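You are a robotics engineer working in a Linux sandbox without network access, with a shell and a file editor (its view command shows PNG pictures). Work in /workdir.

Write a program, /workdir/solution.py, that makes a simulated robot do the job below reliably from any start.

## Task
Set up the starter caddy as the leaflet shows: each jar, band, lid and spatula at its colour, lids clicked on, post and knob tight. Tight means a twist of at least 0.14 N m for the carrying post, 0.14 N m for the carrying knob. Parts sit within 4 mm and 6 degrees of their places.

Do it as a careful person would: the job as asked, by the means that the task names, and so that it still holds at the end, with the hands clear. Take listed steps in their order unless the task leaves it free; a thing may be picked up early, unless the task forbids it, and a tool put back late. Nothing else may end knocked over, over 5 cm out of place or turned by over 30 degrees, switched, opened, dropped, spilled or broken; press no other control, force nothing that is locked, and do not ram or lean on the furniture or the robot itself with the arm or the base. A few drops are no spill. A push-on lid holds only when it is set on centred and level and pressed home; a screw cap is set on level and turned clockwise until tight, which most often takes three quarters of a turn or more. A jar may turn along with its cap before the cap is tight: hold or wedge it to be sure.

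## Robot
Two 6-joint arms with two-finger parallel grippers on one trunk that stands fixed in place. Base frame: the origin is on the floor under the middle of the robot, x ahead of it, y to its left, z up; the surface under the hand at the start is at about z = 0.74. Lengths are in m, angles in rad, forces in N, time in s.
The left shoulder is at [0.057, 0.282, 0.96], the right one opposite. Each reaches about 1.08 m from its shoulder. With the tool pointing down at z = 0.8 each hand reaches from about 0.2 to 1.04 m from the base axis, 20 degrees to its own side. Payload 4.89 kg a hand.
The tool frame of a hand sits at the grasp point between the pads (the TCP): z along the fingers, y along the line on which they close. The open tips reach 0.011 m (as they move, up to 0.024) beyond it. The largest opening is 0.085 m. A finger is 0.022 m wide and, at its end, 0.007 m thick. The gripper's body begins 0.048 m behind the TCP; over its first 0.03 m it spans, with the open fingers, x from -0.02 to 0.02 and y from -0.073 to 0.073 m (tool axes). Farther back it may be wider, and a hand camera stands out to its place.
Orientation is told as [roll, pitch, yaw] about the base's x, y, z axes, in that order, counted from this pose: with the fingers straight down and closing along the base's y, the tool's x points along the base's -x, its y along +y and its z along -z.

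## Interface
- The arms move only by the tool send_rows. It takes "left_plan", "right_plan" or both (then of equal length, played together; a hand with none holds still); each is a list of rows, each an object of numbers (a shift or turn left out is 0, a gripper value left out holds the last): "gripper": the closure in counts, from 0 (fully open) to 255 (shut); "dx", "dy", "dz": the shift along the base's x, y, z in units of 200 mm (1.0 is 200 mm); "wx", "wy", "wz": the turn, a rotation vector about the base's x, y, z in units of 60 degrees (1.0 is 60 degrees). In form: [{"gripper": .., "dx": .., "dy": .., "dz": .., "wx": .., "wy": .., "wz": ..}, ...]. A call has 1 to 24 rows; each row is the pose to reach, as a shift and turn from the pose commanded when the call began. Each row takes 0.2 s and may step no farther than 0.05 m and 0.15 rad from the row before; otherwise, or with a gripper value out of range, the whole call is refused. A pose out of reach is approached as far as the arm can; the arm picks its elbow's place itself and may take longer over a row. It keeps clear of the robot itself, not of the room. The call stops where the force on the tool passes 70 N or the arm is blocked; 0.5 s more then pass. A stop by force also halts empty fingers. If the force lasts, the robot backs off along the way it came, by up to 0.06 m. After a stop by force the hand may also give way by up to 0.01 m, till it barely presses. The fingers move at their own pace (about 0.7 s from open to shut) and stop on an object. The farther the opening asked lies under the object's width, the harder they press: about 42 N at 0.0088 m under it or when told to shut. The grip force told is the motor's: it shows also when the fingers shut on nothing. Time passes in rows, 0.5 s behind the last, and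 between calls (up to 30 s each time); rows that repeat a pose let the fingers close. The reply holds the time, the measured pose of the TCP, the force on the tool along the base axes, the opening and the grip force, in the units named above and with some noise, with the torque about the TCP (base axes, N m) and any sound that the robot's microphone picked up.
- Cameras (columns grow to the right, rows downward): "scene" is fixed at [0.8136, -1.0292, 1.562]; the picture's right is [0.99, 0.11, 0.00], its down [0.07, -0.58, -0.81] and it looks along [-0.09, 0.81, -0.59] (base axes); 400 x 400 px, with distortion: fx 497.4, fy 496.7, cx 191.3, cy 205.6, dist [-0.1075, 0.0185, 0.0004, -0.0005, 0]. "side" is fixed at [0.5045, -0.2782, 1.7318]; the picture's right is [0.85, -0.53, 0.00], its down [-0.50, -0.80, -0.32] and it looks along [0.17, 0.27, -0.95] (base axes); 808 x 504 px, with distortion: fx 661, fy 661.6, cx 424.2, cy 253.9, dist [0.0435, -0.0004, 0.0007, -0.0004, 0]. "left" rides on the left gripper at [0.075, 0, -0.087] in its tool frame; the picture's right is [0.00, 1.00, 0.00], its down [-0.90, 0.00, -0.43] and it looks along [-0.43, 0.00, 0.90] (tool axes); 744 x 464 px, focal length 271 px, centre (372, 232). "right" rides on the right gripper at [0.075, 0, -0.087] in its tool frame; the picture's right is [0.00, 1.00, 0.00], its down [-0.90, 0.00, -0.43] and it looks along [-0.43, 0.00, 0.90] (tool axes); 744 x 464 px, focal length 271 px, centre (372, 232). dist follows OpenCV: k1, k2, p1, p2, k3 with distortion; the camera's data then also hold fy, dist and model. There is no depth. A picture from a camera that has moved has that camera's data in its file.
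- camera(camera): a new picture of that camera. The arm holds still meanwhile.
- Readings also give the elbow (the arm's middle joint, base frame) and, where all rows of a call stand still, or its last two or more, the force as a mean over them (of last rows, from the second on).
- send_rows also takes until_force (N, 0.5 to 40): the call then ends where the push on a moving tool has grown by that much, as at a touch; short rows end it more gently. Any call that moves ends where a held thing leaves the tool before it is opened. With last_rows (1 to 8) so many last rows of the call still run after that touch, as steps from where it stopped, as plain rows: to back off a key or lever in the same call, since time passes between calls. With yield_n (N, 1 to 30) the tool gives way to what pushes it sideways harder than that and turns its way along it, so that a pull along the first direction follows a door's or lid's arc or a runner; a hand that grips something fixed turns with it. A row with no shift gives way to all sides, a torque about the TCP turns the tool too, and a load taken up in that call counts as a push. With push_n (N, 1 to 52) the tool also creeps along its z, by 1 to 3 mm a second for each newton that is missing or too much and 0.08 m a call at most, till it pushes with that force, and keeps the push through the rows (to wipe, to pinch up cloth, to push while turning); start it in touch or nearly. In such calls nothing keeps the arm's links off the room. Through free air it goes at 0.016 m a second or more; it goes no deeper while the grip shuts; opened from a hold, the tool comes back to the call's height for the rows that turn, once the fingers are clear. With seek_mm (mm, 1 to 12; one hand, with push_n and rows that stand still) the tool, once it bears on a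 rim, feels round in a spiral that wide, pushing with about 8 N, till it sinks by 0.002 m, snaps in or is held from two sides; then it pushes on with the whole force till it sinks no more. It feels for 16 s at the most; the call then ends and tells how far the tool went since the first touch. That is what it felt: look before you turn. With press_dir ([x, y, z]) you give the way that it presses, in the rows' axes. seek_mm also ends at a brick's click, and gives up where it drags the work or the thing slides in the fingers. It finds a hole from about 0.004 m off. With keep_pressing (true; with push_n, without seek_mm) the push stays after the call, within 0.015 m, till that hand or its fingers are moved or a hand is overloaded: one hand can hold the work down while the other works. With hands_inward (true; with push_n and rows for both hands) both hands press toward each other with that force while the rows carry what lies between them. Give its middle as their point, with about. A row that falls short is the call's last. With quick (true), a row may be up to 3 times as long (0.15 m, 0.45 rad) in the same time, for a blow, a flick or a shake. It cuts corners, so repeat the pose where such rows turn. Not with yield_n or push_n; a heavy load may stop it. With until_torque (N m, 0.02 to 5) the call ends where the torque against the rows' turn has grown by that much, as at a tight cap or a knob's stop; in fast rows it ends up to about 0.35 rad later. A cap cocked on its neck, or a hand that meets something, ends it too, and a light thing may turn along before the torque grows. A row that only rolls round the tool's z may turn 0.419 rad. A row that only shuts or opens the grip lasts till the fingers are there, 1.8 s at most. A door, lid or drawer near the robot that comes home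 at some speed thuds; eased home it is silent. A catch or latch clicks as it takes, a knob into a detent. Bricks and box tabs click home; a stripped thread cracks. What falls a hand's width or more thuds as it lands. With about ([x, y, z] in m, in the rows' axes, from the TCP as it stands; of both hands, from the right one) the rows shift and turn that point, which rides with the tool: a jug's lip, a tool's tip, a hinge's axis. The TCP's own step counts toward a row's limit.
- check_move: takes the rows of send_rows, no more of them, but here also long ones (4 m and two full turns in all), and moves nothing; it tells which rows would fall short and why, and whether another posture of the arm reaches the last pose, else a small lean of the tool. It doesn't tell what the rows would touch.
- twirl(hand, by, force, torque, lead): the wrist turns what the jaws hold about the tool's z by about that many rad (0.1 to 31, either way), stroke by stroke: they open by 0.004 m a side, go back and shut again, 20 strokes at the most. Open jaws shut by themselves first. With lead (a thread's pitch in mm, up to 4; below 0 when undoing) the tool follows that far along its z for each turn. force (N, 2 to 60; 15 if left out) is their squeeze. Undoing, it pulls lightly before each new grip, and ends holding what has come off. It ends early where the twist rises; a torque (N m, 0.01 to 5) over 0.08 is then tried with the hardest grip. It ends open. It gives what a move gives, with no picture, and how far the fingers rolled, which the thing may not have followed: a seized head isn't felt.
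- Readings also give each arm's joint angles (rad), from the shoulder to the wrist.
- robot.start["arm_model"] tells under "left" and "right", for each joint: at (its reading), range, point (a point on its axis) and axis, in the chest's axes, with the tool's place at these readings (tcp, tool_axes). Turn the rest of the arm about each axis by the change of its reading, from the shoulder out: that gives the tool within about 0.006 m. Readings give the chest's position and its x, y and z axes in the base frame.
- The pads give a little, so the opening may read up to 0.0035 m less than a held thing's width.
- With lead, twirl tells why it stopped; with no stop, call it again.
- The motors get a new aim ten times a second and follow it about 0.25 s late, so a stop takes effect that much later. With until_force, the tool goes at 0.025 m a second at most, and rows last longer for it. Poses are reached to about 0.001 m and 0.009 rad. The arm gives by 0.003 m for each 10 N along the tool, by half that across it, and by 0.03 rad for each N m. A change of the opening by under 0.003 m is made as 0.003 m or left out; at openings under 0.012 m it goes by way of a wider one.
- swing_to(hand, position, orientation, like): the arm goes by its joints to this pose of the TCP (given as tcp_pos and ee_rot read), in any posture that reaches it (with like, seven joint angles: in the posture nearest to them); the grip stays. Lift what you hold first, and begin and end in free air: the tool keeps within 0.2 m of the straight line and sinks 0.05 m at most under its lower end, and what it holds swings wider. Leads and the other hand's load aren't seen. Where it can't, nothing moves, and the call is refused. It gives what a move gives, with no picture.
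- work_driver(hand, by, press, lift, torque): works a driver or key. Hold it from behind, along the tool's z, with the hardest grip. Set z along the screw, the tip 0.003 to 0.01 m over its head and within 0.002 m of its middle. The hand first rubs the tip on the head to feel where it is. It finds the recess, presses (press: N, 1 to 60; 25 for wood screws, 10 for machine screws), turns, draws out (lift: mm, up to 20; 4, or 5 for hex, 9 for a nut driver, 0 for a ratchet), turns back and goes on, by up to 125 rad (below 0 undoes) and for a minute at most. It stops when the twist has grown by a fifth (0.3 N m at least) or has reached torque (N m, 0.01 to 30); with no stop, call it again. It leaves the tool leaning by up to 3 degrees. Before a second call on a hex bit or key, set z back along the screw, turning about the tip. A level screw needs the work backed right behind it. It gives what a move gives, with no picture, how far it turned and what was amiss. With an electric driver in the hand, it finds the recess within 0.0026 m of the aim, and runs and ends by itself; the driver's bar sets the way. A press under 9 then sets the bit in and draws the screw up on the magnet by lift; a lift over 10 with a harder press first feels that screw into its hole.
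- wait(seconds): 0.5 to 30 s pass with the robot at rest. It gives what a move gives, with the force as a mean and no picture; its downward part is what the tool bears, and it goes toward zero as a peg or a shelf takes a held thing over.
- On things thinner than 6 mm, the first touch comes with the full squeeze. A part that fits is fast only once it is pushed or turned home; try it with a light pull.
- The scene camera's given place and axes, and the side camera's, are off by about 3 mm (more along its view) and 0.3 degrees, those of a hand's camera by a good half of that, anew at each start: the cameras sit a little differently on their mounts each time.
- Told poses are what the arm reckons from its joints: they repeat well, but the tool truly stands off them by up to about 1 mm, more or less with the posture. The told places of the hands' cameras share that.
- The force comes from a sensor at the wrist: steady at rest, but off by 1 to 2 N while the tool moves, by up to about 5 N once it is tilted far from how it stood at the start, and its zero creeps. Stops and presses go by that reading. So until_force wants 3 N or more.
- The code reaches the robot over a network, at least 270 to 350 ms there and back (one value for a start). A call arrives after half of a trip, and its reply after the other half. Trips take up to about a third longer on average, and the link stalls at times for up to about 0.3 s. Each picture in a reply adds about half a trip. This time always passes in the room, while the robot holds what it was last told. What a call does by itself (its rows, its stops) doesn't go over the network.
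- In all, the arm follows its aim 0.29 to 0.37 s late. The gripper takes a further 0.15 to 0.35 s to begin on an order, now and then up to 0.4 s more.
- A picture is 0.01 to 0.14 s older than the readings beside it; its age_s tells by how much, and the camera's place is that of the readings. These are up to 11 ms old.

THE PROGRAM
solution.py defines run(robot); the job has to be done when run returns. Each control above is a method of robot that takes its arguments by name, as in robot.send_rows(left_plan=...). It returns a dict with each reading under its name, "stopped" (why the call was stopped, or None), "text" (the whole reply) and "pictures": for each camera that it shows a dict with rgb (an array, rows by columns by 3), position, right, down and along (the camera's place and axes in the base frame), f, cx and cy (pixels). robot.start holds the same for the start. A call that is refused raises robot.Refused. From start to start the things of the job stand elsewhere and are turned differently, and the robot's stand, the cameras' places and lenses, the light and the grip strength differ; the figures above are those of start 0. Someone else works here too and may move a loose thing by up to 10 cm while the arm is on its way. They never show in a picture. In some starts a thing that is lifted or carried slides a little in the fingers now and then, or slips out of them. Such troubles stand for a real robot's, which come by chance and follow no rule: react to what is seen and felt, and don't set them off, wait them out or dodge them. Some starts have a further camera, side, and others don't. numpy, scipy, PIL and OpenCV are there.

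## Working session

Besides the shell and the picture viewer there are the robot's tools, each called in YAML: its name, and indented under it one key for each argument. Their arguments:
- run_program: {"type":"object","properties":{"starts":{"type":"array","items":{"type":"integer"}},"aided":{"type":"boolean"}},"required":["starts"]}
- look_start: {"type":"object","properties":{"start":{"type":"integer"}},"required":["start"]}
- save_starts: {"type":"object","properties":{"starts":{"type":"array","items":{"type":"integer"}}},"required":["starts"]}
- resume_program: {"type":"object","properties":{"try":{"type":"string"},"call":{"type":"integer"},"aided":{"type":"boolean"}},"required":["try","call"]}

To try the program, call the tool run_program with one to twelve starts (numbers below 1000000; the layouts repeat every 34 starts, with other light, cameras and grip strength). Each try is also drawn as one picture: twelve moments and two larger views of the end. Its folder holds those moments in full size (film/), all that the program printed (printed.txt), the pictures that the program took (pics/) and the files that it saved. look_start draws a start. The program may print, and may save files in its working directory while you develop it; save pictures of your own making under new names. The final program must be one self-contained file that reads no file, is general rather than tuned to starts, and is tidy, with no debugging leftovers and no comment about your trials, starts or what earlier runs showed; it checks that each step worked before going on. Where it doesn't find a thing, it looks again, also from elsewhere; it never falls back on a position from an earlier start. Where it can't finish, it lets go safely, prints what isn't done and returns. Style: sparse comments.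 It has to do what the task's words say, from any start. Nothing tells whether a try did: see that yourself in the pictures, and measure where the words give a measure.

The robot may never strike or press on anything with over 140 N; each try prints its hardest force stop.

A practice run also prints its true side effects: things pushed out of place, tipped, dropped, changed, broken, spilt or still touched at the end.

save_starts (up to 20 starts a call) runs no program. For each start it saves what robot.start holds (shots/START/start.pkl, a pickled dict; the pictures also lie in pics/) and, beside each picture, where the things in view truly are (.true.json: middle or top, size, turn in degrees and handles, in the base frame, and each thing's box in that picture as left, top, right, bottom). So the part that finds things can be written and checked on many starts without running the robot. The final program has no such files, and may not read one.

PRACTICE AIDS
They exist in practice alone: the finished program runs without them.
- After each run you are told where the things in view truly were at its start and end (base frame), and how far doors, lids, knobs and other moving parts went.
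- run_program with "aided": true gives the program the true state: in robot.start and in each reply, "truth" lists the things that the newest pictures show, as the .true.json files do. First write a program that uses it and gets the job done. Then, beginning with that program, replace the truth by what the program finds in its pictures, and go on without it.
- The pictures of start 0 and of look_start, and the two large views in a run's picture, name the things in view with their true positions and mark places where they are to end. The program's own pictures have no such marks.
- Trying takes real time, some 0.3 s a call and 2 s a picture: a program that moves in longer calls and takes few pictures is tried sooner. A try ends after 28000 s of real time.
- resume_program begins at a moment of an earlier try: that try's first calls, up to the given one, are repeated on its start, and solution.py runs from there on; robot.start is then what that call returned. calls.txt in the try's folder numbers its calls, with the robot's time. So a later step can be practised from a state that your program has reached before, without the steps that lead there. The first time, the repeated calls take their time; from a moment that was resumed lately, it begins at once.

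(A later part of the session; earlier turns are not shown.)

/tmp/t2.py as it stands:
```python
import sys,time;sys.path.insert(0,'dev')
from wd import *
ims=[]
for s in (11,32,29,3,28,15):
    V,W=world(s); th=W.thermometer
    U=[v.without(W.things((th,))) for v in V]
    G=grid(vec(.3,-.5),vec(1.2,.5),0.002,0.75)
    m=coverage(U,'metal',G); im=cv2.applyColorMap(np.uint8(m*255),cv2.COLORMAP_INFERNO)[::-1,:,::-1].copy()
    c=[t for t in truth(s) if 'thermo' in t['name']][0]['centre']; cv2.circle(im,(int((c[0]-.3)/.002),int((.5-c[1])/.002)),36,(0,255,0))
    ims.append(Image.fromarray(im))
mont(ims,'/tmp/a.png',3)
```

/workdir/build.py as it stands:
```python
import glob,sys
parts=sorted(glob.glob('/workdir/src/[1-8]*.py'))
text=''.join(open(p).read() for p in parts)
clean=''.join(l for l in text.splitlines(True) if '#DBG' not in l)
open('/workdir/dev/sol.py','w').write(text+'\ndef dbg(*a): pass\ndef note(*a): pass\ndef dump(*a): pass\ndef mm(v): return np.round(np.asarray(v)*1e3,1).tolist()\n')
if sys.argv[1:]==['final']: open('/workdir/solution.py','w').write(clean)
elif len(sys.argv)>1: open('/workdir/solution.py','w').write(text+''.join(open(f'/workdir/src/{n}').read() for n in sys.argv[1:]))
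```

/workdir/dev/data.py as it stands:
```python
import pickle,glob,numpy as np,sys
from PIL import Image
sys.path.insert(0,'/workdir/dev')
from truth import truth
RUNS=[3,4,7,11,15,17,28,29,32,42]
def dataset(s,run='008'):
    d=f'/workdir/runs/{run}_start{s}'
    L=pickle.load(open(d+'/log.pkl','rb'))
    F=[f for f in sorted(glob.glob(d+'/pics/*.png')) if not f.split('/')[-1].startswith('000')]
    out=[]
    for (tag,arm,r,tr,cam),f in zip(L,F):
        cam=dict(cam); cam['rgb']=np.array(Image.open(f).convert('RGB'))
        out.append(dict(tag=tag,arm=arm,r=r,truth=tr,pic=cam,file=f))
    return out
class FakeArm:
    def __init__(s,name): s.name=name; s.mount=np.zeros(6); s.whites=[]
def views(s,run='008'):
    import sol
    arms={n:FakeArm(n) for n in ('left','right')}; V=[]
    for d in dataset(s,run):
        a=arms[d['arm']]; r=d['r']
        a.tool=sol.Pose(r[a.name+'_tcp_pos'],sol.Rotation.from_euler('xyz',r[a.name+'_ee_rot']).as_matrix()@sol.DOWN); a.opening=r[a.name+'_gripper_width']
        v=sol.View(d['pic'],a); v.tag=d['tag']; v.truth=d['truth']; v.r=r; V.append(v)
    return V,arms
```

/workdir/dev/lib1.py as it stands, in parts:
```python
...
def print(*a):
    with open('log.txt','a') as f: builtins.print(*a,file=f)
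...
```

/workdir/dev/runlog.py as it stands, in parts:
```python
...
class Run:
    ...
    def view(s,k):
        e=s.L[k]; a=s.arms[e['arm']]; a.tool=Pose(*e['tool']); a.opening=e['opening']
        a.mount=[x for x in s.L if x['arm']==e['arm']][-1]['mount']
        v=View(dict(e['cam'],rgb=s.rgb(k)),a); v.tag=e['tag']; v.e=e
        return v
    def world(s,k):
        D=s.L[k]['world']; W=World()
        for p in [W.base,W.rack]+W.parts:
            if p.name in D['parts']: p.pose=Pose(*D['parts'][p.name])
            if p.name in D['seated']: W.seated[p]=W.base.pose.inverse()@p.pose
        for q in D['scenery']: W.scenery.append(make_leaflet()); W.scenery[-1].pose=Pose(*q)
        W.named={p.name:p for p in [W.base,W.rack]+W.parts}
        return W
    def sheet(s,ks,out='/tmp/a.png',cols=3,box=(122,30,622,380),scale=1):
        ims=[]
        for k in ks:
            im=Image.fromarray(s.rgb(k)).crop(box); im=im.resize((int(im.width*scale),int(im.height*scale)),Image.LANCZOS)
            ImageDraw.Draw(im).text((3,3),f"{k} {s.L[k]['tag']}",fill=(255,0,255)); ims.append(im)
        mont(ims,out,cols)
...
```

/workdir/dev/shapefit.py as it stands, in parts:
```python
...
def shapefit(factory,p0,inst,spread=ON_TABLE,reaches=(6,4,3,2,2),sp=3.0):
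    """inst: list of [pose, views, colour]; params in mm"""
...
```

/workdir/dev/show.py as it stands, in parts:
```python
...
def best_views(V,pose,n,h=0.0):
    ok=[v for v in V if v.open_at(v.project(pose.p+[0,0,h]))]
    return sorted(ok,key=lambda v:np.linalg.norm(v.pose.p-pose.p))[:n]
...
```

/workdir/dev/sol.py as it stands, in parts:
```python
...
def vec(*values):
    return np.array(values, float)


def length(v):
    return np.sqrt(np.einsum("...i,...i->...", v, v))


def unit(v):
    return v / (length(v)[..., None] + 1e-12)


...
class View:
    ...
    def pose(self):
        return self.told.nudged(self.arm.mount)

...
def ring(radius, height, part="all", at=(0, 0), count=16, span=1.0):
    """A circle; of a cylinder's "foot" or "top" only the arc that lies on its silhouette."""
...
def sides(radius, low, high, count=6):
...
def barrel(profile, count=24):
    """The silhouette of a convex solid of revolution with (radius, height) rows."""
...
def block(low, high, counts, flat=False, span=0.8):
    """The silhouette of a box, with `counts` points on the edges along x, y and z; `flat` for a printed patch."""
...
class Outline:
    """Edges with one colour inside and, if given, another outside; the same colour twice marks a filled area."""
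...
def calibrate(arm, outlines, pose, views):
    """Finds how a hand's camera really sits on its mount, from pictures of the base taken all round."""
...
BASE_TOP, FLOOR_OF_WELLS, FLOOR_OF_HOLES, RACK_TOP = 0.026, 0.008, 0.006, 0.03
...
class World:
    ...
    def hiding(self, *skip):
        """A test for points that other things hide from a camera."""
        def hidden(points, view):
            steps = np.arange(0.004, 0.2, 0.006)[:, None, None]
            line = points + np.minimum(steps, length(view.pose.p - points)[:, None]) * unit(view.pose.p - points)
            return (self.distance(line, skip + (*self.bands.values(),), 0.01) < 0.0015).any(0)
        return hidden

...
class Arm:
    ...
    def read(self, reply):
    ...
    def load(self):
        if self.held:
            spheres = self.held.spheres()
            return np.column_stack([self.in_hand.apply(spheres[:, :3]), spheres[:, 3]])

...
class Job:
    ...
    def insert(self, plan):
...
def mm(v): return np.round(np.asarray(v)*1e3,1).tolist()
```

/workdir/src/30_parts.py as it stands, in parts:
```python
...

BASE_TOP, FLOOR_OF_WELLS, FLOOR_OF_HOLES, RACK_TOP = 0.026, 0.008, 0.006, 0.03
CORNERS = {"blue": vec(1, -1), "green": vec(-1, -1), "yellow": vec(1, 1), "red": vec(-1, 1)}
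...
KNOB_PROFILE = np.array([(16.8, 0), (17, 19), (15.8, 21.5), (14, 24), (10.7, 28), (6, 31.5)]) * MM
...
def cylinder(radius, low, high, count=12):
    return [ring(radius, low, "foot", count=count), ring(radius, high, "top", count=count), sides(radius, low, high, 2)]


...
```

run_program:
  starts: [29,1,2,5]
  aided: true

```text
start 29: the program ran to its end; ended at 562 s after 184 calls; force stops 0; side effects: caddy jar barley is still touched; picture: runs/010_start29/film.png
truly, at the start (base frame, m): caddy base middle [0.762, -0.038, 0.76], turned 14.0 degrees; rye starter jar middle [0.609, 0.122, 0.779], turned -84.0 degrees; level band middle [0.705, -0.235, 0.746], turned -103.0 degrees; jar spatula middle [0.735, -0.334, 0.812], turned -92.0 degrees; wheat starter jar middle [0.893, 0.138, 0.779], turned -155.0 degrees; level band middle [0.589, -0.214, 0.746], turned -121.0 degrees; jar spatula middle [0.86, -0.337, 0.812], turned -92.0 degrees; spelt starter jar middle [0.716, 0.139, 0.779], turned -104.0 degrees; level band middle [0.889, -0.226, 0.746], turned -83.0 degrees; jar spatula middle [0.651, -0.331, 0.812], turned -92.0 degrees; barley starter jar middle [0.797, 0.144, 0.779], turned -86.0 degrees; level band middle [0.794, -0.235, 0.746], turned -160.0 degrees; jar spatula middle [0.776, -0.335, 0.812], turned -92.0 degrees; long thermometer middle [0.818, -0.334, 0.801], turned -92.0 degrees; marker pen middle [0.693, -0.333, 0.81], turned -92.0 degrees; jar lid middle [0.928, 0.25, 0.748], turned -151.0 degrees
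truly, at the end (base frame, m): caddy base middle [0.761, -0.038, 0.76], turned 5.0 degrees; rye starter jar middle [0.609, 0.122, 0.779], turned -84.0 degrees; level band middle [0.705, -0.235, 0.746], turned -103.0 degrees; jar spatula middle [0.735, -0.334, 0.812], turned -92.0 degrees; wheat starter jar middle [0.893, 0.138, 0.779], turned -155.0 degrees; level band middle [0.589, -0.214, 0.746], turned -121.0 degrees; jar spatula middle [0.86, -0.337, 0.812], turned -92.0 degrees; spelt starter jar middle [0.716, 0.139, 0.779], turned -104.0 degrees; level band middle [0.889, -0.226, 0.746], turned -83.0 degrees; jar spatula middle [0.651, -0.331, 0.812], turned -92.0 degrees; barley starter jar middle [0.818, -0.066, 0.81], turned -41.0 degrees; level band middle [0.794, -0.235, 0.746], turned -160.0 degrees; jar spatula middle [0.776, -0.335, 0.812], turned -92.0 degrees; long thermometer middle [0.818, -0.334, 0.801], turned -92.0 degrees; marker pen middle [0.693, -0.333, 0.81], turned -92.0 degrees; jar lid middle [0.928, 0.25, 0.748], turned -151.0 degrees
, line 1341, in work
    self.fit_part(part)
    ~~~~~~~~~~~~~^^^^^^
  File "solution.py", line 1327, in fit_part
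    self.insert(plan)
    ~~~~~~~~~~~^^^^^^
  File "solution.py", line 1274, in insert
    raise Trouble(f"the {part.name} did not go in")
<run_path>.Trouble: the blue jar did not go in

start 1: the program ran to its end; ended at 911 s after 354 calls; force stops 0; side effects: none; picture: runs/010_start1/film.png
truly, at the start (base frame, m): caddy base middle [0.703, 0.097, 0.76], turned -44.0 degrees; rye starter jar middle [0.515, 0.067, 0.779], turned 153.0 degrees; level band middle [0.789, -0.068, 0.746], turned -26.0 degrees; jar spatula middle [0.876, -0.114, 0.812], turned -45.0 degrees; wheat starter jar middle [0.769, 0.297, 0.779], turned 81.0 degrees; level band middle [0.603, -0.053, 0.746], turned -166.0 degrees; jar spatula middle [0.965, -0.025, 0.812], turned -45.0 degrees; spelt starter jar middle [0.514, 0.219, 0.779], turned 40.0 degrees; level band middle [0.943, 0.069, 0.746], turned -39.0 degrees; jar spatula middle [0.817, -0.173, 0.812], turned -45.0 degrees; barley starter jar middle [0.627, 0.292, 0.779], turned 84.0 degrees; level band middle [0.868, 0.005, 0.746], turned -40.0 degrees; jar spatula middle [0.906, -0.084, 0.812], turned -45.0 degrees; long thermometer middle [0.764, -0.209, 0.75], turned -126.0 degrees; marker pen middle [0.846, -0.144, 0.81], turned -45.0 degrees; jar lid middle [0.645, 0.475, 0.748], turned -34.0 degrees
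truly, at the end (base frame, m): caddy base middle [0.703, 0.099, 0.76], turned -44.0 degrees; rye starter jar middle [0.697, 0.164, 0.789], turned 179.0 degrees; level band middle [0.697, 0.164, 0.796], turned 21.0 degrees; jar spatula middle [0.876, -0.114, 0.812], turned -45.0 degrees; wheat starter jar middle [0.769, 0.094, 0.789], turned 79.0 degrees; level band middle [0.769, 0.094, 0.796], turned -140.0 degrees; jar spatula middle [0.965, -0.025, 0.812], turned -45.0 degrees; spelt starter jar middle [0.637, 0.103, 0.789], turned 36.0 degrees; level band middle [0.636, 0.103, 0.796], turned -35.0 degrees; jar spatula middle [0.817, -0.173, 0.812], turned -45.0 degrees; barley starter jar middle [0.711, 0.034, 0.789], turned 61.0 degrees; level band middle [0.711, 0.034, 0.796], turned -12.0 degrees; jar spatula middle [0.906, -0.084, 0.812], turned -45.0 degrees; long thermometer middle [0.764, -0.209, 0.75], turned -126.0 degrees; marker pen middle [0.846, -0.143, 0.81], turned -45.0 degrees; jar lid middle [0.645, 0.475, 0.748], turned -34.0 degrees
"solution.py", line 976, in shift
    self.move(self.aim.shifted(by))
    ~~~~~~~~~^^^^^^^^^^^^^^^^^^^^^^
  File "solution.py", line 973, in move
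    raise Trouble(f"the {self.name} arm fell short: {self.reply['stopped'] or 'out of reach'}")
<run_path>.Trouble: the left arm fell short: out of reach

start 2: the program ran to its end; ended at 569 s after 174 calls; force stops 0; side effects: caddy jar barley is still touched; picture: runs/010_start2/film.png
truly, at the start (base frame, m): caddy base middle [0.677, 0.013, 0.76], turned -41.0 degrees; rye starter jar middle [0.417, 0.033, 0.779], turned -97.0 degrees; level band middle [0.6, -0.14, 0.746], turned -64.0 degrees; jar spatula middle [0.819, -0.252, 0.812], turned -41.0 degrees; wheat starter jar middle [0.658, 0.24, 0.779], turned 117.0 degrees; level band middle [0.662, -0.223, 0.746], turned 104.0 degrees; jar spatula middle [0.902, -0.158, 0.812], turned -41.0 degrees; spelt starter jar middle [0.45, 0.129, 0.779], turned -137.0 degrees; level band middle [0.897, 0.003, 0.746], turned -153.0 degrees; jar spatula middle [0.763, -0.315, 0.812], turned -41.0 degrees; barley starter jar middle [0.558, 0.185, 0.779], turned -7.0 degrees; level band middle [0.767, -0.165, 0.746], turned 160.0 degrees; jar spatula middle [0.847, -0.221, 0.812], turned -41.0 degrees; long thermometer middle [0.872, -0.189, 0.801], turned -41.0 degrees; marker pen middle [0.791, -0.284, 0.81], turned -41.0 degrees; jar lid middle [0.6, 0.347, 0.748], turned -65.0 degrees
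truly, at the end (base frame, m): caddy base middle [0.675, 0.01, 0.76], turned -57.0 degrees; rye starter jar middle [0.417, 0.033, 0.779], turned -97.0 degrees; level band middle [0.6, -0.14, 0.746], turned -64.0 degrees; jar spatula middle [0.819, -0.252, 0.812], turned -41.0 degrees; wheat starter jar middle [0.658, 0.24, 0.779], turned 117.0 degrees; level band middle [0.662, -0.223, 0.746], turned 104.0 degrees; jar spatula middle [0.902, -0.158, 0.812], turned -41.0 degrees; spelt starter jar middle [0.45, 0.129, 0.779], turned -137.0 degrees; level band middle [0.897, 0.003, 0.746], turned -153.0 degrees; jar spatula middle [0.763, -0.315, 0.812], turned -41.0 degrees; barley starter jar middle [0.681, -0.054, 0.811], turned -20.0 degrees; level band middle [0.767, -0.165, 0.746], turned 160.0 degrees; jar spatula middle [0.847, -0.221, 0.812], turned -41.0 degrees; long thermometer middle [0.872, -0.189, 0.801], turned -41.0 degrees; marker pen middle [0.791, -0.284, 0.81], turned -41.0 degrees; jar lid middle [0.6, 0.347, 0.748], turned -65.0 degrees
, line 1341, in work
    self.fit_part(part)
    ~~~~~~~~~~~~~^^^^^^
  File "solution.py", line 1327, in fit_part
    self.insert(plan)
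    ~~~~~~~~~~~^^^^^^
  File "solution.py", line 1274, in insert
    raise Trouble(f"the {part.name} did not go in")
<run_path>.Trouble: the blue jar did not go in

start 5: the program ran to its end; ended at 566 s after 187 calls; force stops 0; side effects: caddy jar barley is still touched; picture: runs/010_start5/film.png
truly, at the start (base frame, m): caddy base middle [0.696, 0.046, 0.76], turned -45.0 degrees; rye starter jar middle [0.503, 0.029, 0.779], turned -94.0 degrees; level band middle [0.785, -0.141, 0.746], turned -77.0 degrees; jar spatula middle [0.829, -0.223, 0.812], turned -47.0 degrees; wheat starter jar middle [0.693, 0.263, 0.779], turned 155.0 degrees; level band middle [0.682, -0.173, 0.746], turned 61.0 degrees; jar spatula middle [0.921, -0.137, 0.812], turned -47.0 degrees; spelt starter jar middle [0.459, 0.102, 0.779], turned 134.0 degrees; level band middle [0.889, 0.083, 0.746], turned -64.0 degrees; jar spatula middle [0.768, -0.281, 0.812], turned -47.0 degrees; barley starter jar middle [0.555, 0.165, 0.779], turned 69.0 degrees; level band middle [0.831, -0.057, 0.746], turned -43.0 degrees; jar spatula middle [0.86, -0.195, 0.812], turned -47.0 degrees; long thermometer middle [1.037, -0.007, 0.75], turned -87.0 degrees; marker pen middle [0.798, -0.252, 0.81], turned -47.0 degrees; jar lid middle [0.607, 0.388, 0.748], turned 63.0 degrees
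truly, at the end (base frame, m): caddy base middle [0.696, 0.046, 0.76], turned -53.0 degrees; rye starter jar middle [0.503, 0.029, 0.779], turned -94.0 degrees; level band middle [0.785, -0.141, 0.746], turned -77.0 degrees; jar spatula middle [0.829, -0.223, 0.812], turned -47.0 degrees; wheat starter jar middle [0.693, 0.263, 0.779], turned 155.0 degrees; level band middle [0.682, -0.173, 0.746], turned 61.0 degrees; jar spatula middle [0.921, -0.137, 0.812], turned -47.0 degrees; spelt starter jar middle [0.459, 0.102, 0.779], turned 134.0 degrees; level band middle [0.889, 0.083, 0.746], turned -64.0 degrees; jar spatula middle [0.768, -0.281, 0.812], turned -47.0 degrees; barley starter jar middle [0.701, -0.018, 0.811], turned 49.0 degrees; level band middle [0.831, -0.057, 0.746], turned -43.0 degrees; jar spatula middle [0.86, -0.195, 0.812], turned -47.0 degrees; long thermometer middle [1.037, -0.007, 0.75], turned -87.0 degrees; marker pen middle [0.798, -0.252, 0.81], turned -47.0 degrees; jar lid middle [0.607, 0.388, 0.748], turned 63.0 degrees
, line 1341, in work
    self.fit_part(part)
    ~~~~~~~~~~~~~^^^^^^
  File "solution.py", line 1327, in fit_part
    self.insert(plan)
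    ~~~~~~~~~~~^^^^^^
  File "solution.py", line 1274, in insert
    raise Trouble(f"the {part.name} did not go in")
<run_path>.Trouble: the blue jar did not go in
```

```bash
cd /workdir; for s in 29 1 2 5; do echo == $s; grep -v -e '^found' -e '^  File' -e '^    [a-zA-Z~]' runs/010_start$s/log.txt | cut -c1-190 | awk '/probe/{n++; if(n>3) next} !/probe/{n=0} {print}'; done
```

```text
== 29
base 0.6 leaflets 2
calib left [0.3, 0.2, 1.9, -0.3, 2.8, 1.3] [763.1, -38.2, 740.0]
calib right [0.5, 0.2, 0.4, -1.0, 0.6, -0.2] [761.5, -39.1, 740.0]
thermometer in rack 0.5
post t 72 right lean 0 w 22.0 40.0 cost 0.0
  sight post 0.66 0.48 [-1.5, -0.3, 0.0] tilt [-3.3, -1.4]
  gripped 22.0 33.7 [-0.0, -0.4, 0.6] [ 0.3 -0.2  0.7]
  base 0.98 [-0.0, 0.2, 0.0] 0.6
  probe [-0.1, 0.2, 12.2] touched True height 0.1 of 9.0 [0.3, 0.2] [-0.6  0.   0.4] [0.0, 0.07, -0.01] 22.0
  twirl [761.9, -38.6, 885.9] 32.4 ['fingers rolled: 12.008', 'strokes: 5']
  twirl [761.8, -38.3, 885.6] 32.4 ['fingers rolled: 6.912', 'strokes: 5', 'stopped: the twist at the wrist rose to the torque asked for']
knob t 210 right lean 15 w 34.0 52.0 cost 1.1
  sight knob 0.83 0.88 [-0.9, -0.4, 0.0] tilt [0.0, 0.0]
  gripped 33.5 31.6 [0.1, -0.1, 0.0] [0.2 0.2 0.6]
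  base 0.97 [-0.0, 0.3, 0.0] -7.1
  probe [-0.2, -0.2, 8.3] touched True height 0.1 of 5.0 [-0.1, -0.1] [-0.2  0.2  0.2] [-0.02, -0.03, -0.02] 33.5
  twirl [761.2, -39.2, 926.5] 50.4 ['fingers rolled: 12.008', 'strokes: 5']
  twirl [761.4, -38.5, 925.1] 50.4 ['fingers rolled: 12.008', 'strokes: 5']
  twirl [761.6, -38.6, 923.3] 50.4 ['fingers rolled: 12.008', 'strokes: 5']
  twirl [761.8, -38.6, 923.2] 49.6 ['fingers rolled: 1.484', 'strokes: 3', 'stopped: the twist at the wrist rose to the torque asked for']
blue jar t 426 right lean 15 w 48.0 66.0 cost 0.8
  sight blue jar 0.78 0.78 [-0.6, 0.5, 0.0] tilt [0.0, 0.0]
  gripped 48.0 33.8 [-0.4, 0.2, 0.3] [ 0.  -0.5  0.2]
  base 0.27 [0.1, 0.1, 0.0] -9.1
  probe [0.2, -0.3, 21.2] touched True height 20.0 of 18.0 [0.1, -0.1] [ 0.5 -0.5  0.9] [0.08, 0.07, 0.01] 48.0
  probe [-0.6, -0.7, 20.6] touched True height 19.8 of 18.0 [-0.2, -0.7] [ 0.8 -0.6  0.6] [0.12, 0.13, 0.01] 48.0
  probe [-0.2, -1.1, 21.1] touched True height 19.8 of 18.0 [-0.1, -1.1] [ 0.8 -0.6  0.9] [0.11, 0.13, 0.02] 48.0
Traceback (most recent call last):
<run_path>.Trouble: the blue jar did not go in

cpu 10
== 1
base 0.49 leaflets 2
calib left [1.1, -1.4, 4.6, -1.3, 2.6, 1.0] [703.8, 97.1, 740.0]
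calib right [1.3, 0.9, 1.8, -1.3, -2.4, -1.8] [702.4, 97.3, 740.0]
thermometer in rack 0.3
post t 56 left lean 43 w 22.0 40.0 cost 3.7
  sight post 0.8 0.7 [1.2, -1.8, 0.0] tilt [4.3, -14.9]
  gripped 21.6 34.8 [0.3, -0.1, 0.1] [-0.2 -0.9  0.1]
  base 0.9 [2.5, -1.4, 0.0] -3.6
  probe [-0.0, 0.3, 11.9] touched True height 7.4 of 9.0 [-0.1, 0.4] [-0.3 -0.8 -0.2] [0.09, 0.03, 0.02] 21.6
  probe [-0.7, 0.0, 12.5] touched True height 6.1 of 9.0 [-1.1, -0.2] [ 0.3 -0.4 -0.5] [0.05, 0.08, -0.04] 21.6
  probe [0.2, -1.4, 11.9] touched True height 6.6 of 9.0 [-0.5, -1.2] [-0.4 -0.4  0.5] [0.13, 0.09, -0.02] 21.6
  twirl [703.7, 97.9, 885.9] 32.5 ['fingers rolled: 12.008', 'strokes: 6']
  twirl [703.5, 98.1, 885.5] 32.5 ['fingers rolled: 6.597', 'strokes: 6', 'stopped: the twist at the wrist rose to the torque asked for']
knob t 286 left lean 0 w 34.0 52.0 cost 0.1
  sight knob 0.87 0.94 [1.8, -0.9, 0.0] tilt [0.0, 0.0]
  gripped 34.0 29.5 [-0.1, 0.3, 0.1] [0.3 0.3 1.8]
  base 0.96 [-1.1, 2.7, 0.0] 5.3
  probe [0.3, 0.2, 8.0] touched True height 0.6 of 5.0 [0.4, -0.6] [0.2 0.  0.5] [0.0, -0.01, 0.02] 34.0
  twirl [703.1, 98.1, 926.3] 50.8 ['fingers rolled: 12.008', 'strokes: 6']
  twirl [703.8, 98.6, 924.2] 50.8 ['fingers rolled: 12.008', 'strokes: 5']
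  twirl [703.3, 98.2, 922.1] 50.8 ['fingers rolled: 12.008', 'strokes: 5']
  twirl [703.1, 98.6, 921.9] 50.3 ['fingers rolled: 1.518', 'strokes: 3', 'stopped: the twist at the wrist rose to the torque asked for']
blue jar t 493 left lean -8 w 48.0 66.0 cost 0.4
  sight blue jar 0.63 0.75 [-0.4, 0.6, 0.0] tilt [0.0, 0.0]
  gripped 47.9 30.6 [0.1, -0.4, 0.1] [-0.4  0.3  0.8]
  base 0.97 [-0.2, 0.4, 0.0] -1.2
  probe [0.2, -0.3, 20.8] touched True height 1.9 of 18.0 [-0.2, 0.3] [-0.2 -0.1  0.9] [0.02, -0.04, 0.0] 47.9
green jar t 535 left lean 15 w 48.0 66.0 cost 0.6
  sight green jar 0.85 0.95 [1.3, 0.8, 0.0] tilt [0.0, 0.0]
  gripped 47.6 30.1 [0.2, -0.5, -0.2] [ 0.1 -0.4  0.2]
  base 0.89 [0.5, -0.1, 0.0] 0.2
  probe [-0.2, -0.3, 20.7] touched True height 2.2 of 18.0 [-0.2, 0.2] [ 0.8 -0.4  1. ] [0.05, 0.15, -0.01] 47.6
yellow jar t 576 left lean -8 w 48.0 66.0 cost 0.5
  sight yellow jar 0.87 0.57 [4.0, 1.3, 0.0] tilt [0.0, 0.0]
  gripped 47.3 31.3 [-0.1, 0.0, -0.1] [-0.2 -0.2  1.4]
  base 0.95 [-0.5, -0.3, 0.0] 0.6
  probe [0.2, -0.3, 21.1] touched True height 19.1 of 18.0 [0.3, 0.2] [-0.5  0.6 -1.6] [-0.08, -0.04, 0.0] 47.3
  probe [-0.7, -0.7, 21.3] touched True height 20.2 of 18.0 [-0.7, -0.9] [-0.4  0.8  0.7] [-0.1, -0.04, 0.0] 47.3
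  probe [0.2, -0.6, 21.4] touched True height 9.1 of 18.0 [0.9, -0.1] [ 0.9  1.5 -1.2] [0.0, -0.01, -0.02] 47.3
red jar t 623 left lean -8 w 48.0 66.0 cost 0.5
  sight red jar 0.59 0.6 [0.2, 0.3, 0.0] tilt [0.0, 0.0]
  gripped 47.9 31.5 [-0.2, -0.4, 0.0] [-0.2  0.4  0.3]
  base 0.98 [-0.1, 0.2, 0.0] -0.8
  probe [-0.1, 0.1, 21.2] touched True height 2.1 of 18.0 [0.1, 0.1] [-0.4  0.3  2. ] [-0.03, -0.04, -0.02] 47.9
blue band t 85 right lean 8 w 58.0 76.0 cost 2.1
  sight blue band 0.89 0.86 [-1.1, -0.3, 0.0] tilt [0.0, 0.0]
  gripped 58.0 30.0 [0.0, -0.8, 0.5] [ 0.1 -0.1 -0.1]
  base 0.9 [-1.4, 0.2, 0.0] 5.1
  probe [0.4, -0.2, 41.2] touched True height 1.6 of 38.0 [0.1, 0.2] [0.1 0.2 0.4] [-0.01, 0.02, 0.02] 58.0
green band t 670 left lean 15 w 58.0 76.0 cost 2.2
  sight green band 0.89 0.89 [1.3, -0.5, 0.0] tilt [0.0, 0.0]
  gripped 57.1 27.8 [-0.2, 0.0, 0.1] [0.3 0.1 1.2]
  base 0.86 [2.0, -0.3, 0.0] -4.6
  probe [-0.3, 0.3, 40.9] touched True height 40.0 of 38.0 [0.2, 0.2] [-0.6  0.1 -0.4] [-0.03, -0.06, -0.01] 56.8
  probe [-0.9, -0.5, 40.8] touched True height 40.1 of 38.0 [-0.7, -0.6] [ 0.3 -0.2  0.3] [0.04, 0.09, 0.0] 56.8
  probe [0.2, -0.6, 41.2] touched True height 1.6 of 38.0 [0.3, -1.6] [0.4 0.3 0.3] [-0.04, 0.08, -0.02] 56.8
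yellow band t 770 left lean 0 w 58.0 76.0 cost 2.6
  sight yellow band 0.89 0.84 [0.6, -0.2, 0.0] tilt [0.0, 0.0]
  gripped 58.0 30.3 [-0.0, -0.2, 0.3] [0.1 0.  1.4]
  base 0.92 [-0.4, 0.2, 0.0] -0.3
  probe [0.3, 0.0, 41.0] touched True height 2.1 of 38.0 [0.1, 0.3] [0.  0.  1.9] [0.0, 0.02, 0.0] 57.6
red band t 812 left lean 0 w 58.0 76.0 cost 1.9
  sight red band 0.89 0.8 [0.6, -0.2, 0.0] tilt [0.0, 0.0]
  gripped 58.0 31.6 [0.2, 0.0, 0.3] [-0.3  0.2  1. ]
  base 0.92 [0.0, 0.0, 0.0] -0.5
  probe [0.2, -0.4, 40.9] touched True height 2.0 of 38.0 [-0.0, 0.5] [ 0.5 -0.2  1.4] [0.0, 0.07, 0.0] 58.0
blue lid t 853 left lean 0 w 55.0 73.0 cost 1.8
  sight blue lid 0.89 0.93 [1.4, 1.6, 0.0] tilt [0.0, 0.0]
  gripped 54.1 29.5 [-0.1, 0.2, -0.1] [0.3 0.1 0.9]
  base 0.93 [-0.4, -0.2, 0.0] 0.1
  probe [-0.3, 0.1, 15.5] touched True height 2.3 of 12.0 [-0.1, 0.1] [-0.1  0.2  0.8] [-0.01, 0.0, 0.0] 54.1
  lid touch 831.6 [-0.9  0.4  1.6] ["stopped in row 9 (left hand): the force on the tool changed by as much as was asked; the commanded pose now lies on the row's line, as far along as the t
  lid press 831.5 [-1.2  0.7  4.1] []
  lid press 831.3 [-1.6  0.9  8.2] []
  lid press 831.0 [-2.1  1.4 12. ] []
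    ! 901 left ['heard: snap']
  lid press 830.0 [-3.4  2.3 13.6] ['heard: snap']
  lid press 829.9 [-4.3  2.3 18.1] []
  lid press 829.8 [-2.8  2.3 19.9] []
  lid press 829.7 [-3.   2.5 23.5] []
  lid press 829.7 [-2.6  1.2 27.2] []
  lid press 829.6 [-4.1  2.2 31.2] []
  lid press 829.6 [-4.6  1.9 34.7] []
Traceback (most recent call last):
<run_path>.Trouble: the left arm fell short: out of reach

cpu 19
== 2
base 0.5 leaflets 2
calib left [2.6, 0.4, 2.1, 1.3, -0.3, -0.9] [676.6, 12.8, 740.0]
calib right [1.4, -1.6, 1.6, 1.2, -1.4, -1.1] [678.1, 11.9, 740.0]
thermometer in rack 0.58
post t 71 right lean 15 w 22.0 40.0 cost 0.6
  sight post 0.74 0.72 [0.7, 0.3, 0.0] tilt [-3.4, 0.0]
  gripped 21.6 31.4 [0.0, -0.0, 0.1] [ 0.3 -0.8  1.2]
  base 0.95 [0.4, 0.7, 0.0] -0.5
  probe [0.0, 0.2, 11.8] touched True height 0.2 of 9.0 [-0.4, 0.3] [-2.   0.1  0. ] [0.04, 0.0, 0.06] 21.6
  twirl [677.7, 12.9, 884.3] 32.3 ['fingers rolled: 12.008', 'strokes: 5']
  twirl [677.8, 12.5, 882.9] 32.3 ['fingers rolled: 6.912', 'strokes: 5', 'stopped: the twist at the wrist rose to the torque asked for']
knob t 55 left lean 0 w 34.0 52.0 cost 0.2
  sight knob 0.85 0.96 [-0.2, -0.3, 0.0] tilt [0.0, 0.0]
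  gripped 33.6 30.6 [-0.6, -0.1, 0.2] [-0.4  0.2  0.9]
  base 0.9 [-3.2, -1.7, 0.0] -30.2
  probe [0.1, 0.3, 8.1] touched True height 0.6 of 5.0 [-0.2, 0.0] [-0.3 -0.2  0.6] [0.09, -0.01, -0.01] 33.6
  twirl [675.6, 10.6, 926.5] 50.4 ['fingers rolled: 12.008', 'strokes: 6']
  twirl [674.9, 10.7, 925.5] 50.4 ['fingers rolled: 12.008', 'strokes: 5']
  twirl [675.1, 11.0, 923.6] 50.4 ['fingers rolled: 12.008', 'strokes: 5']
  twirl [674.9, 10.9, 923.6] 49.6 ['fingers rolled: 1.85', 'strokes: 4', 'stopped: the twist at the wrist rose to the torque asked for']
blue jar t 436 left lean -8 w 48.0 66.0 cost 0.4
  sight blue jar 0.57 0.6 [-1.1, 1.8, 0.0] tilt [0.0, 0.0]
  gripped 47.7 32.3 [-0.1, 0.0, 0.1] [-1.2  0.1  0.5]
  base 0.19 [-0.8, 0.1, 0.0] -11.7
  probe [-0.5, -0.1, 21.3] touched True height 19.7 of 18.0 [-0.2, -0.2] [-1.6 -0.1  0.3] [0.0, -0.2, -0.03] 47.7
  probe [-1.2, -0.7, 21.0] touched True height 19.6 of 18.0 [-1.0, -0.5] [-1.1  0.1  0.5] [-0.02, -0.16, -0.02] 47.7
  probe [-0.1, -0.9, 21.0] touched True height 19.4 of 18.0 [-0.1, -0.5] [-1.2  0.   1. ] [-0.01, -0.13, -0.02] 47.7
Traceback (most recent call last):
<run_path>.Trouble: the blue jar did not go in

cpu 10
== 5
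base 0.58 leaflets 2
calib left [2.1, 0.0, -0.9, -0.6, -1.9, -1.7] [697.1, 46.1, 740.0]
calib right [0.8, -1.1, 3.3, -1.1, -0.0, -0.6] [695.3, 46.7, 740.0]
thermometer in rack 0.38
post t 72 right lean 15 w 22.0 40.0 cost 1.0
  sight post 0.73 0.72 [-0.2, 0.2, 0.0] tilt [-2.1, 0.6]
  gripped 21.7 28.2 [-0.5, 0.4, -0.4] [-0.5  0.6  0.6]
  base 0.98 [0.5, 0.3, 0.0] -0.2
  probe [-0.3, -0.1, 12.4] touched True height 0.3 of 9.0 [0.2, -0.5] [0.1 0.  1.1] [-0.05, 0.05, -0.04] 21.7
  twirl [696.2, 46.4, 885.3] 32.3 ['fingers rolled: 12.008', 'strokes: 5']
  twirl [696.5, 46.4, 883.6] 32.3 ['fingers rolled: 6.65', 'strokes: 5', 'stopped: the twist at the wrist rose to the torque asked for']
knob t 56 left lean 0 w 34.0 52.0 cost 0.2
  sight knob 0.85 0.96 [0.0, -0.2, 0.0] tilt [0.0, 0.0]
  gripped 33.4 28.8 [0.0, 0.6, -0.2] [-0.2 -0.1  0.4]
  base 0.89 [1.2, -0.8, 0.0] -1.2
  probe [0.1, 0.3, 8.1] touched True height 0.2 of 5.0 [0.0, 0.1] [-1.1 -0.9  0.3] [0.07, -0.06, -0.02] 33.4
  twirl [696.1, 45.9, 925.9] 50.9 ['fingers rolled: 12.008', 'strokes: 5']
  twirl [696.5, 46.4, 922.8] 50.5 ['fingers rolled: 12.008', 'strokes: 5']
  twirl [696.1, 45.9, 921.0] 50.5 ['fingers rolled: 12.008', 'strokes: 5']
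  twirl [696.2, 46.4, 920.9] 50.5 ['fingers rolled: 1.431', 'strokes: 3', 'stopped: the twist at the wrist rose to the torque asked for']
blue jar t 427 left lean -8 w 48.0 66.0 cost 0.4
  sight blue jar 0.6 0.75 [0.9, 0.4, 0.0] tilt [0.0, 0.0]
  gripped 47.9 30.4 [0.3, -0.4, -0.3] [-0.7 -0.5  0.3]
  base 0.18 [0.0, 0.7, 0.0] -0.7
  probe [-0.2, 0.2, 21.0] touched True height 20.4 of 18.0 [-0.2, -0.1] [-1.3  0.   0. ] [0.0, -0.16, 0.03] 47.5
  probe [-1.2, -0.6, 20.9] touched True height 20.3 of 18.0 [-1.0, -0.6] [-0.9  0.   0.4] [0.03, -0.09, -0.01] 47.5
  probe [-0.2, -1.0, 21.1] touched True height 20.3 of 18.0 [-0.1, -0.9] [-0.6 -0.3  0.5] [0.06, -0.06, -0.01] 47.5
Traceback (most recent call last):
<run_path>.Trouble: the blue jar did not go in

cpu 10
```

```bash
cd /workdir; cat dev/shapefit.py; python - <<'E'
import pickle
L=pickle.load(open('/workdir/runs/010_start1/log.pkl','rb'))
print(len(L)); print(L[-1]['truth'][:3]); print([e['tag'] for e in L][14:])
E
```

```text
import sys;sys.path.insert(0,'/workdir/dev')
from sol import *
def shapefit(factory,p0,inst,spread=ON_TABLE,reaches=(6,4,3,2,2),sp=3.0):
    """inst: list of [pose, views, colour]; params in mm"""
    p=np.array(p0,float); free=np.flatnonzero(spread)
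    for reach in reaches:
        obs=[]
        for i,(pose,vs,c) in enumerate(inst):
            for k,o in enumerate(factory(p*MM,c)):
                for v in vs:
                    m=Marks([o],pose,v,reach)
                    if len(m.points):
                        P=o.edges(pose,v.pose.p)[0][0]
                        idx=length(pose.apply(m.points)[:,None]-P).argmin(1)
                        obs.append((i,k,v,v.pose,idx,m.pixels,m.across))
        n=len(p)
        def poses(x):
            out=[]
            for i,(pose,_,_) in enumerate(inst):
                six=np.zeros(6); six[free]=x[n+i*len(free):n+(i+1)*len(free)]; out.append(pose.nudged(six))
            return out
        def res(x):
            Ps=poses(x); O=[factory(p*MM+x[:n],c) for _,_,c in inst]
            return np.concatenate([dot(v.project(O[i][k].edges(Ps[i],cam.p)[0][0][idx],cam)-px,ac) for i,k,v,cam,idx,px,ac in obs])
        x=adjust(res,np.concatenate([np.full(n,sp*MM)]+[spread[free]]*len(inst)),np.zeros(n+len(free)*len(inst)),reach/3,2)
        r=res(x)
        for it,q in zip(inst,poses(x)): it[0]=q
        p=p+x[:n]*1e3
    print(np.round(p,2).tolist(),'n',len(r),'med|r|',round(np.median(np.abs(r)),2))
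    return p
58
[{'name': 'caddy base', 'centre': [0.703, 0.099, 0.76], 'size': [0.24, 0.176, 0.04], 'yaw': -44.0, 'tilt': 0, 'foot_top_z': [0.74, 0.78]}, {'name': 'rye starter jar', 'centre': [0.697, 0.164, 0.789], 'size': [0.053, 0.053, 0.078], 'yaw': 179.0, 'tilt': 0, 'foot_top_z': [0.75, 0.828]}, {'name': 'level band', 'centre': [0.697, 0.164, 0.796], 'size': [0.058, 0.058, 0.012], 'yaw': 21.0, 'tilt': 0, 'foot_top_z': [0.79, 0.802]}]
['sight post', 'sight2 post', 'lifted post', 'over post', 'done post', 'sight knob', 'lifted knob', 'over knob', 'done knob', 'sight blue jar', 'lifted blue jar', 'over blue jar', 'done blue jar', 'sight green jar', 'lifted green jar', 'over green jar', 'done green jar', 'sight yellow jar', 'lifted yellow jar', 'over yellow jar', 'done yellow jar', 'sight red jar', 'lifted red jar', 'over red jar', 'done red jar', 'sight blue band', 'lifted blue band', 'over blue band', 'done blue band', 'sight green band', 'lifted green band', 'over green band', 'done green band', 'sight yellow band', 'lifted yellow band', 'over yellow band', 'done yellow band', 'sight red band', 'lifted red band', 'over red band', 'done red band', 'sight blue lid', 'lifted blue lid', 'over blue lid']
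```

```bash
cd /workdir; python dev/runlog.py 010_start1 "yellow jar" "green band" "blue lid"
```

```text
(no output)
```

View /tmp/a.png

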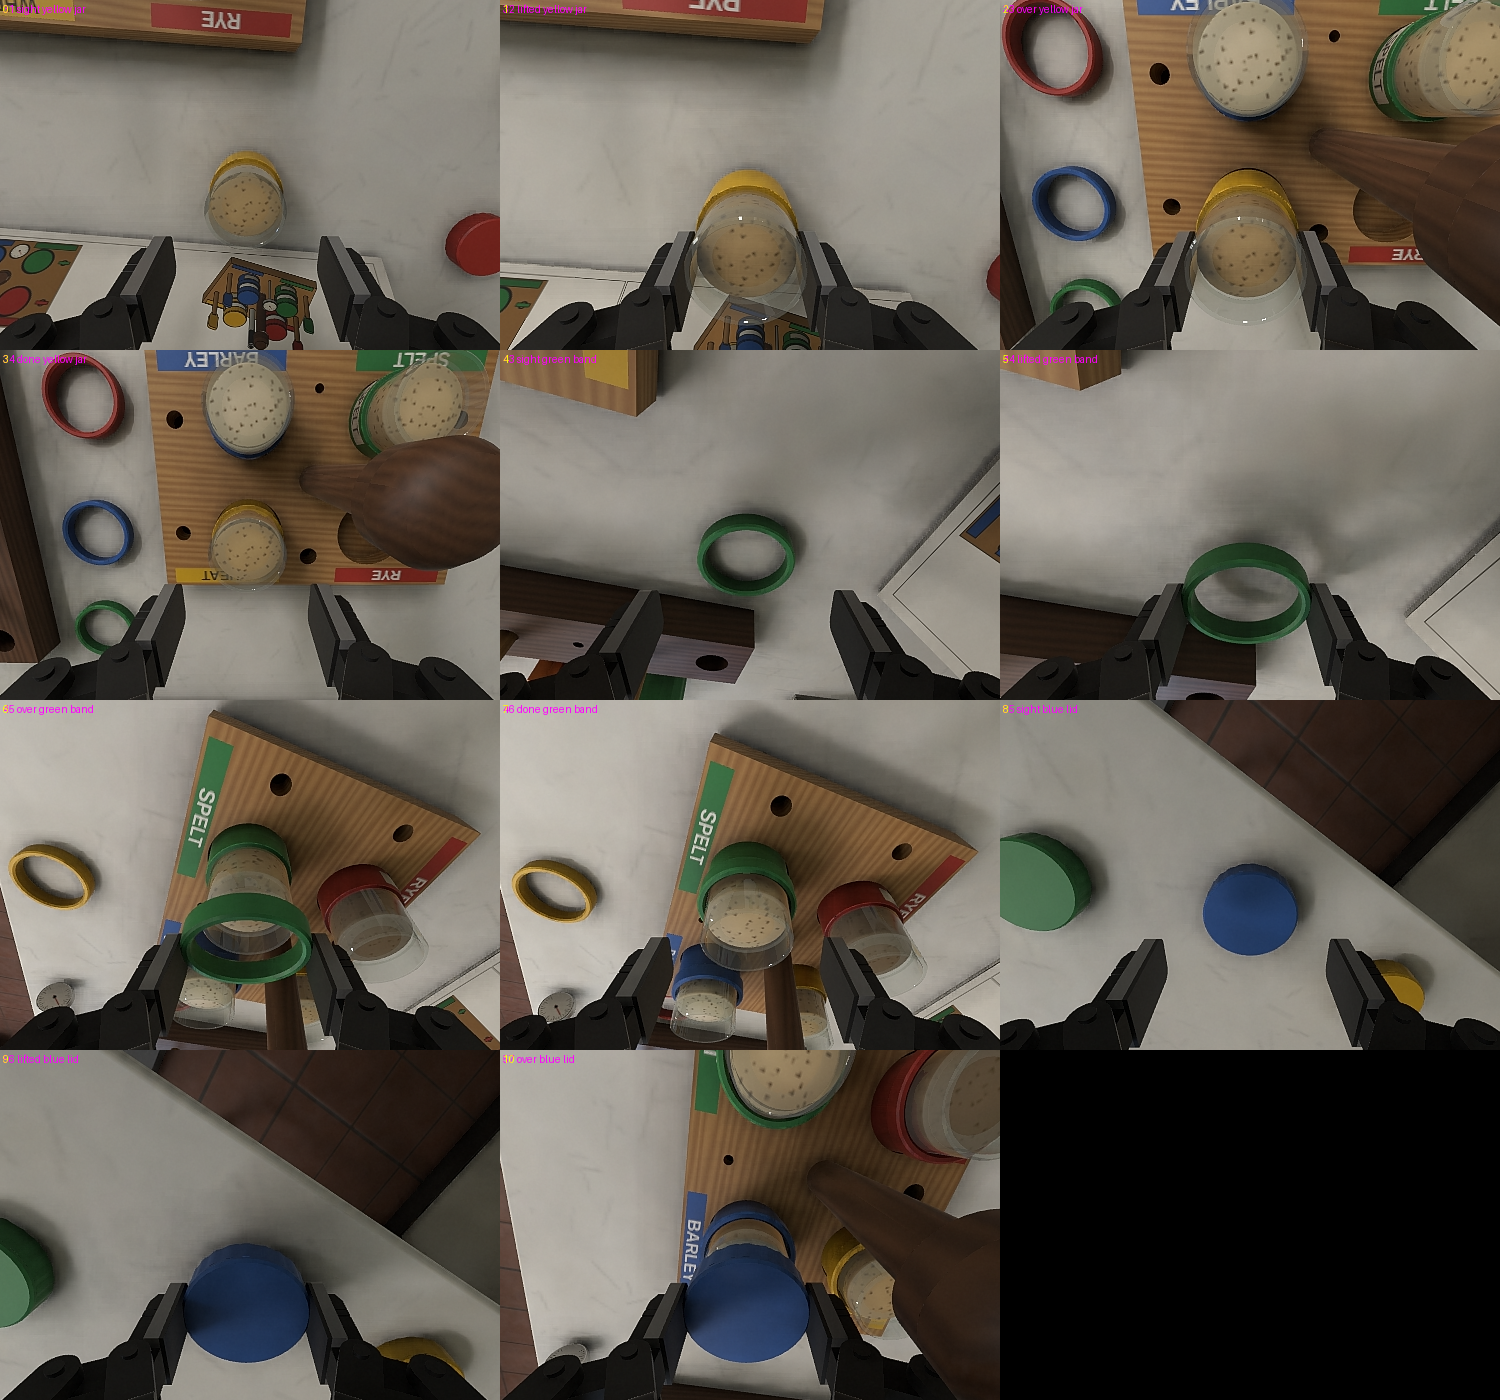

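```bash
cd /workdir; sed -i 's/BASE_TOP, FLOOR_OF_WELLS, FLOOR_OF_HOLES, RACK_TOP = 0.026, 0.008, 0.006, 0.03/BASE_TOP, FLOOR_OF_WELLS, FLOOR_OF_HOLES, RACK_TOP = 0.028, 0.01, 0.006, 0.032/' src/30_parts.py; python build.py
cat > /tmp/t.py <<'E'
import sys;sys.path.insert(0,'dev')
from wd import *
from shapefit import shapefit
D=[]
for s in (3,7,11,17,29,42):
    V,W=world(s)
    for a in {v.arm for v in V}:
        vs=[v for v in V if v.arm is a]
        base=calibrate(a,W.base.outlines,W.base.pose,[v for v in vs if v.tag=='calib'])
        print(s,a.name,mm(a.mount))
        D.append((W,vs,base))
def inst(get,n=4,h=0.0):
    out=[]
    for W,vs,_ in D:
        for p in get(W):
            b=[v for v in best_views(vs,p.pose,n,h) if length(v.pose.p-p.pose.p)<0.42 and not W.hiding(p)(np.array([p.pose.p+0.005*Z+0.02*unit((v.pose.p-p.pose.p)*(1,1,0)),p.pose.p+p.height*Z]),v).any()]
            if len(b)>=2: out.append([p.pose,b,p.colour])
    return out[:24]
def basef(p,c):
    lab=[Outline([block((*np.minimum(s*(p[0],p[1]),s*(p[2],p[3])),BASE_TOP),(*np.maximum(s*(p[0],p[1]),s*(p[2],p[3])),BASE_TOP),(8,2,0),flat=True)],c) for c,s in CORNERS.items()]
    wells=[ring(p[4],BASE_TOP,at=s*p[5:7],count=20) for s in CORNERS.values()]
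    holes=[ring(p[7],BASE_TOP,at=s*p[8:10],count=10) for s in CORNERS.values()]+[ring(p[10],BASE_TOP,at=(0,p[11]),count=10),ring(p[12],BASE_TOP,at=(0,-p[13]),count=6)]
    return lab+[Outline([block((-p[14],-p[15],p[16]),(p[14],p[15],BASE_TOP),(10,8,0),span=.95)],None,'plain'),Outline(wells,None),Outline(holes,None)]
shapefit(basef,[24,72.5,112,85.5,27.2,50,42,6,103,42,7,62,3,62,120,88,0],[[b,[v for v in vs if v.tag=='calib'],None] for W,vs,b in D[:8]],reaches=(3,2))
print('jar r,foot,rside,rtop,top'); shapefit(lambda p,c:[Outline([ring(p[0],p[1],'foot'),sides(p[2],.003,.036,4)],c),Outline([ring(p[3],p[4],'foot',span=.8)],None,c)],[26.4,0,26.2,23.5,39.2],inst(lambda W:W.jars.values()),reaches=(3,2,2))
print('band R,low,high,rin,hin,rin2,h2'); shapefit(lambda p,c:[Outline(cylinder(p[0],p[1],p[2]),c),Outline([ring(p[3],p[4],'foot',count=8,span=.6),ring(p[5],p[6],'top',count=8,span=.6)],None,c)],[29,0,11,24.8,11,24.2,0],inst(lambda W:W.bands.values()),reaches=(3,2,2))
print('lid'); shapefit(lambda p,c:[Outline(cylinder(p[0],p[1],p[2]),c)],[27.5,0,15],inst(lambda W:W.lids.values()),reaches=(3,2,2))
print('knob'); shapefit(lambda p,c:[Outline([barrel(p.reshape(-1,2))],'brown')],(KNOB_PROFILE*1e3).ravel(),inst(lambda W:[W.knob]),reaches=(3,2,2),sp=1.5)
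print('rack'); shapefit(lambda p,c:[Outline([block((-p[0],-p[1],p[2]),(p[0],p[1],p[3]),(4,14,1),span=.9)],'brown','plain')],[28.5,152,0,32],[[W.rack.pose,vs,None] for W,vs,b in D],reaches=(3,2))
E
python /tmp/t.py
```

```text
3 right [0.4, -0.4, 1.3, -2.9, 3.1, 0.4]
3 left [-1.0, 1.6, -1.7, -2.3, 1.7, 1.0]
7 left [1.0, -1.7, -0.3, -0.5, -1.1, -0.8]
7 right [0.1, -2.2, 0.4, 2.0, -0.2, 0.1]
11 left [0.6, 0.4, -1.3, -2.2, -1.9, -1.2]
11 right [-0.3, 0.3, -0.7, -0.3, -3.9, -1.9]
17 left [-0.9, 0.8, -1.6, 0.0, 2.3, 1.0]
17 right [1.2, -0.5, 0.2, -1.0, 2.0, 0.5]
29 left [0.7, 1.0, 0.1, -0.8, 1.9, -0.4]
29 right [0.7, 1.3, -1.3, 0.1, -0.4, -1.2]
42 right [0.2, 0.3, -1.6, 1.7, 2.2, 0.6]
42 left [0.1, -0.1, 2.9, -1.7, 1.9, 0.9]
[23.99, 72.46, 112.07, 85.6, 27.14, 50.0, 41.99, 5.89, 103.02, 42.02, 6.87, 62.01, 2.85, 61.99, 119.99, 87.98, 0.0] n 7465 med|r| 0.13
jar r,foot,rside,rtop,top
[26.39, 1.46, 26.23, 22.49, 39.48] n 2210 med|r| 0.17
band R,low,high,rin,hin,rin2,h2
[29.11, 1.22, 10.58, 24.28, 10.12, 24.36, 1.33] n 2518 med|r| 0.2
lid
[27.2, -0.01, 15.27] n 138 med|r| 0.21
knob
[16.9, 2.9, 16.97, 20.81, 16.79, 21.93, 14.84, 25.2, 12.79, 28.06, 6.0, 31.5] n 619 med|r| 0.11
rack
[28.01, 151.9, 0.4, 32.26] n 1529 med|r| 0.2
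```

```bash
cd /workdir; python - <<'E'
s=open('/tmp/t.py').read()
s=s[:s.index('def basef')].replace("        print(s,a.name,mm(a.mount))\n","")
s+='''
def inst2(get,h,n=5,d=0.42):
    out=[]
    for W,vs,_ in D:
        for p in get(W):
            b=[v for v in best_views(vs,p.pose,n,h) if length(v.pose.p-p.pose.p-h*Z)<d]
            if len(b)>=2: out.append([p.pose,b,p.colour])
    return out[:24]
S=vec(0.003,0.003,0,0,0,0)
print('lid'); shapefit(lambda p,c:[Outline(cylinder(p[0],p[1],p[2]),c)],[27.5,0,15],inst2(lambda W:W.lids.values(),0.008,3,0.5),reaches=(3,2,2))
print('post'); shapefit(lambda p,c:[Outline([sides(p[0],0.03,0.12,12),ring(p[0],p[1],'top',count=8)],'brown')],[10.9,124],inst2(lambda W:[W.post],0.1),S,reaches=(3,2,2))
print('pen'); shapefit(lambda p,c:[Outline([sides(p[0],0.088,0.118,8),ring(p[0],p[1],'top',count=6)],'dark'),Outline([sides(p[2],0.03,0.078,8)],None)],[7.1,123.5,6.6],inst2(lambda W:[W.pen],0.1),S,reaches=(3,2,2))
print('spat'); shapefit(lambda p,c:[Outline([block((-p[0],-p[1],0.1),(p[0],p[1],0.126),(0,0,6)),block((-0.0077,-p[1],0.05),(0.0077,p[1],p[2]),(3,0,0))],c),Outline([sides(p[3],0.03,0.088,8)],None)],[9.8,2.7,130.5,5.5],inst2(lambda W:W.spatulas.values(),0.1),S,reaches=(3,2,2))
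'''
open('/tmp/t2.py','w').write(s)
E
python /tmp/t2.py
```

```text
lid
[27.36, 0.37, 14.95] n 1413 med|r| 0.2
post
[10.8, 123.64] n 132 med|r| 0.19
pen
[7.0, 126.35, 6.55] n 383 med|r| 0.2
spat
[10.36, 2.71, 131.03, 5.45] n 1087 med|r| 0.23
```

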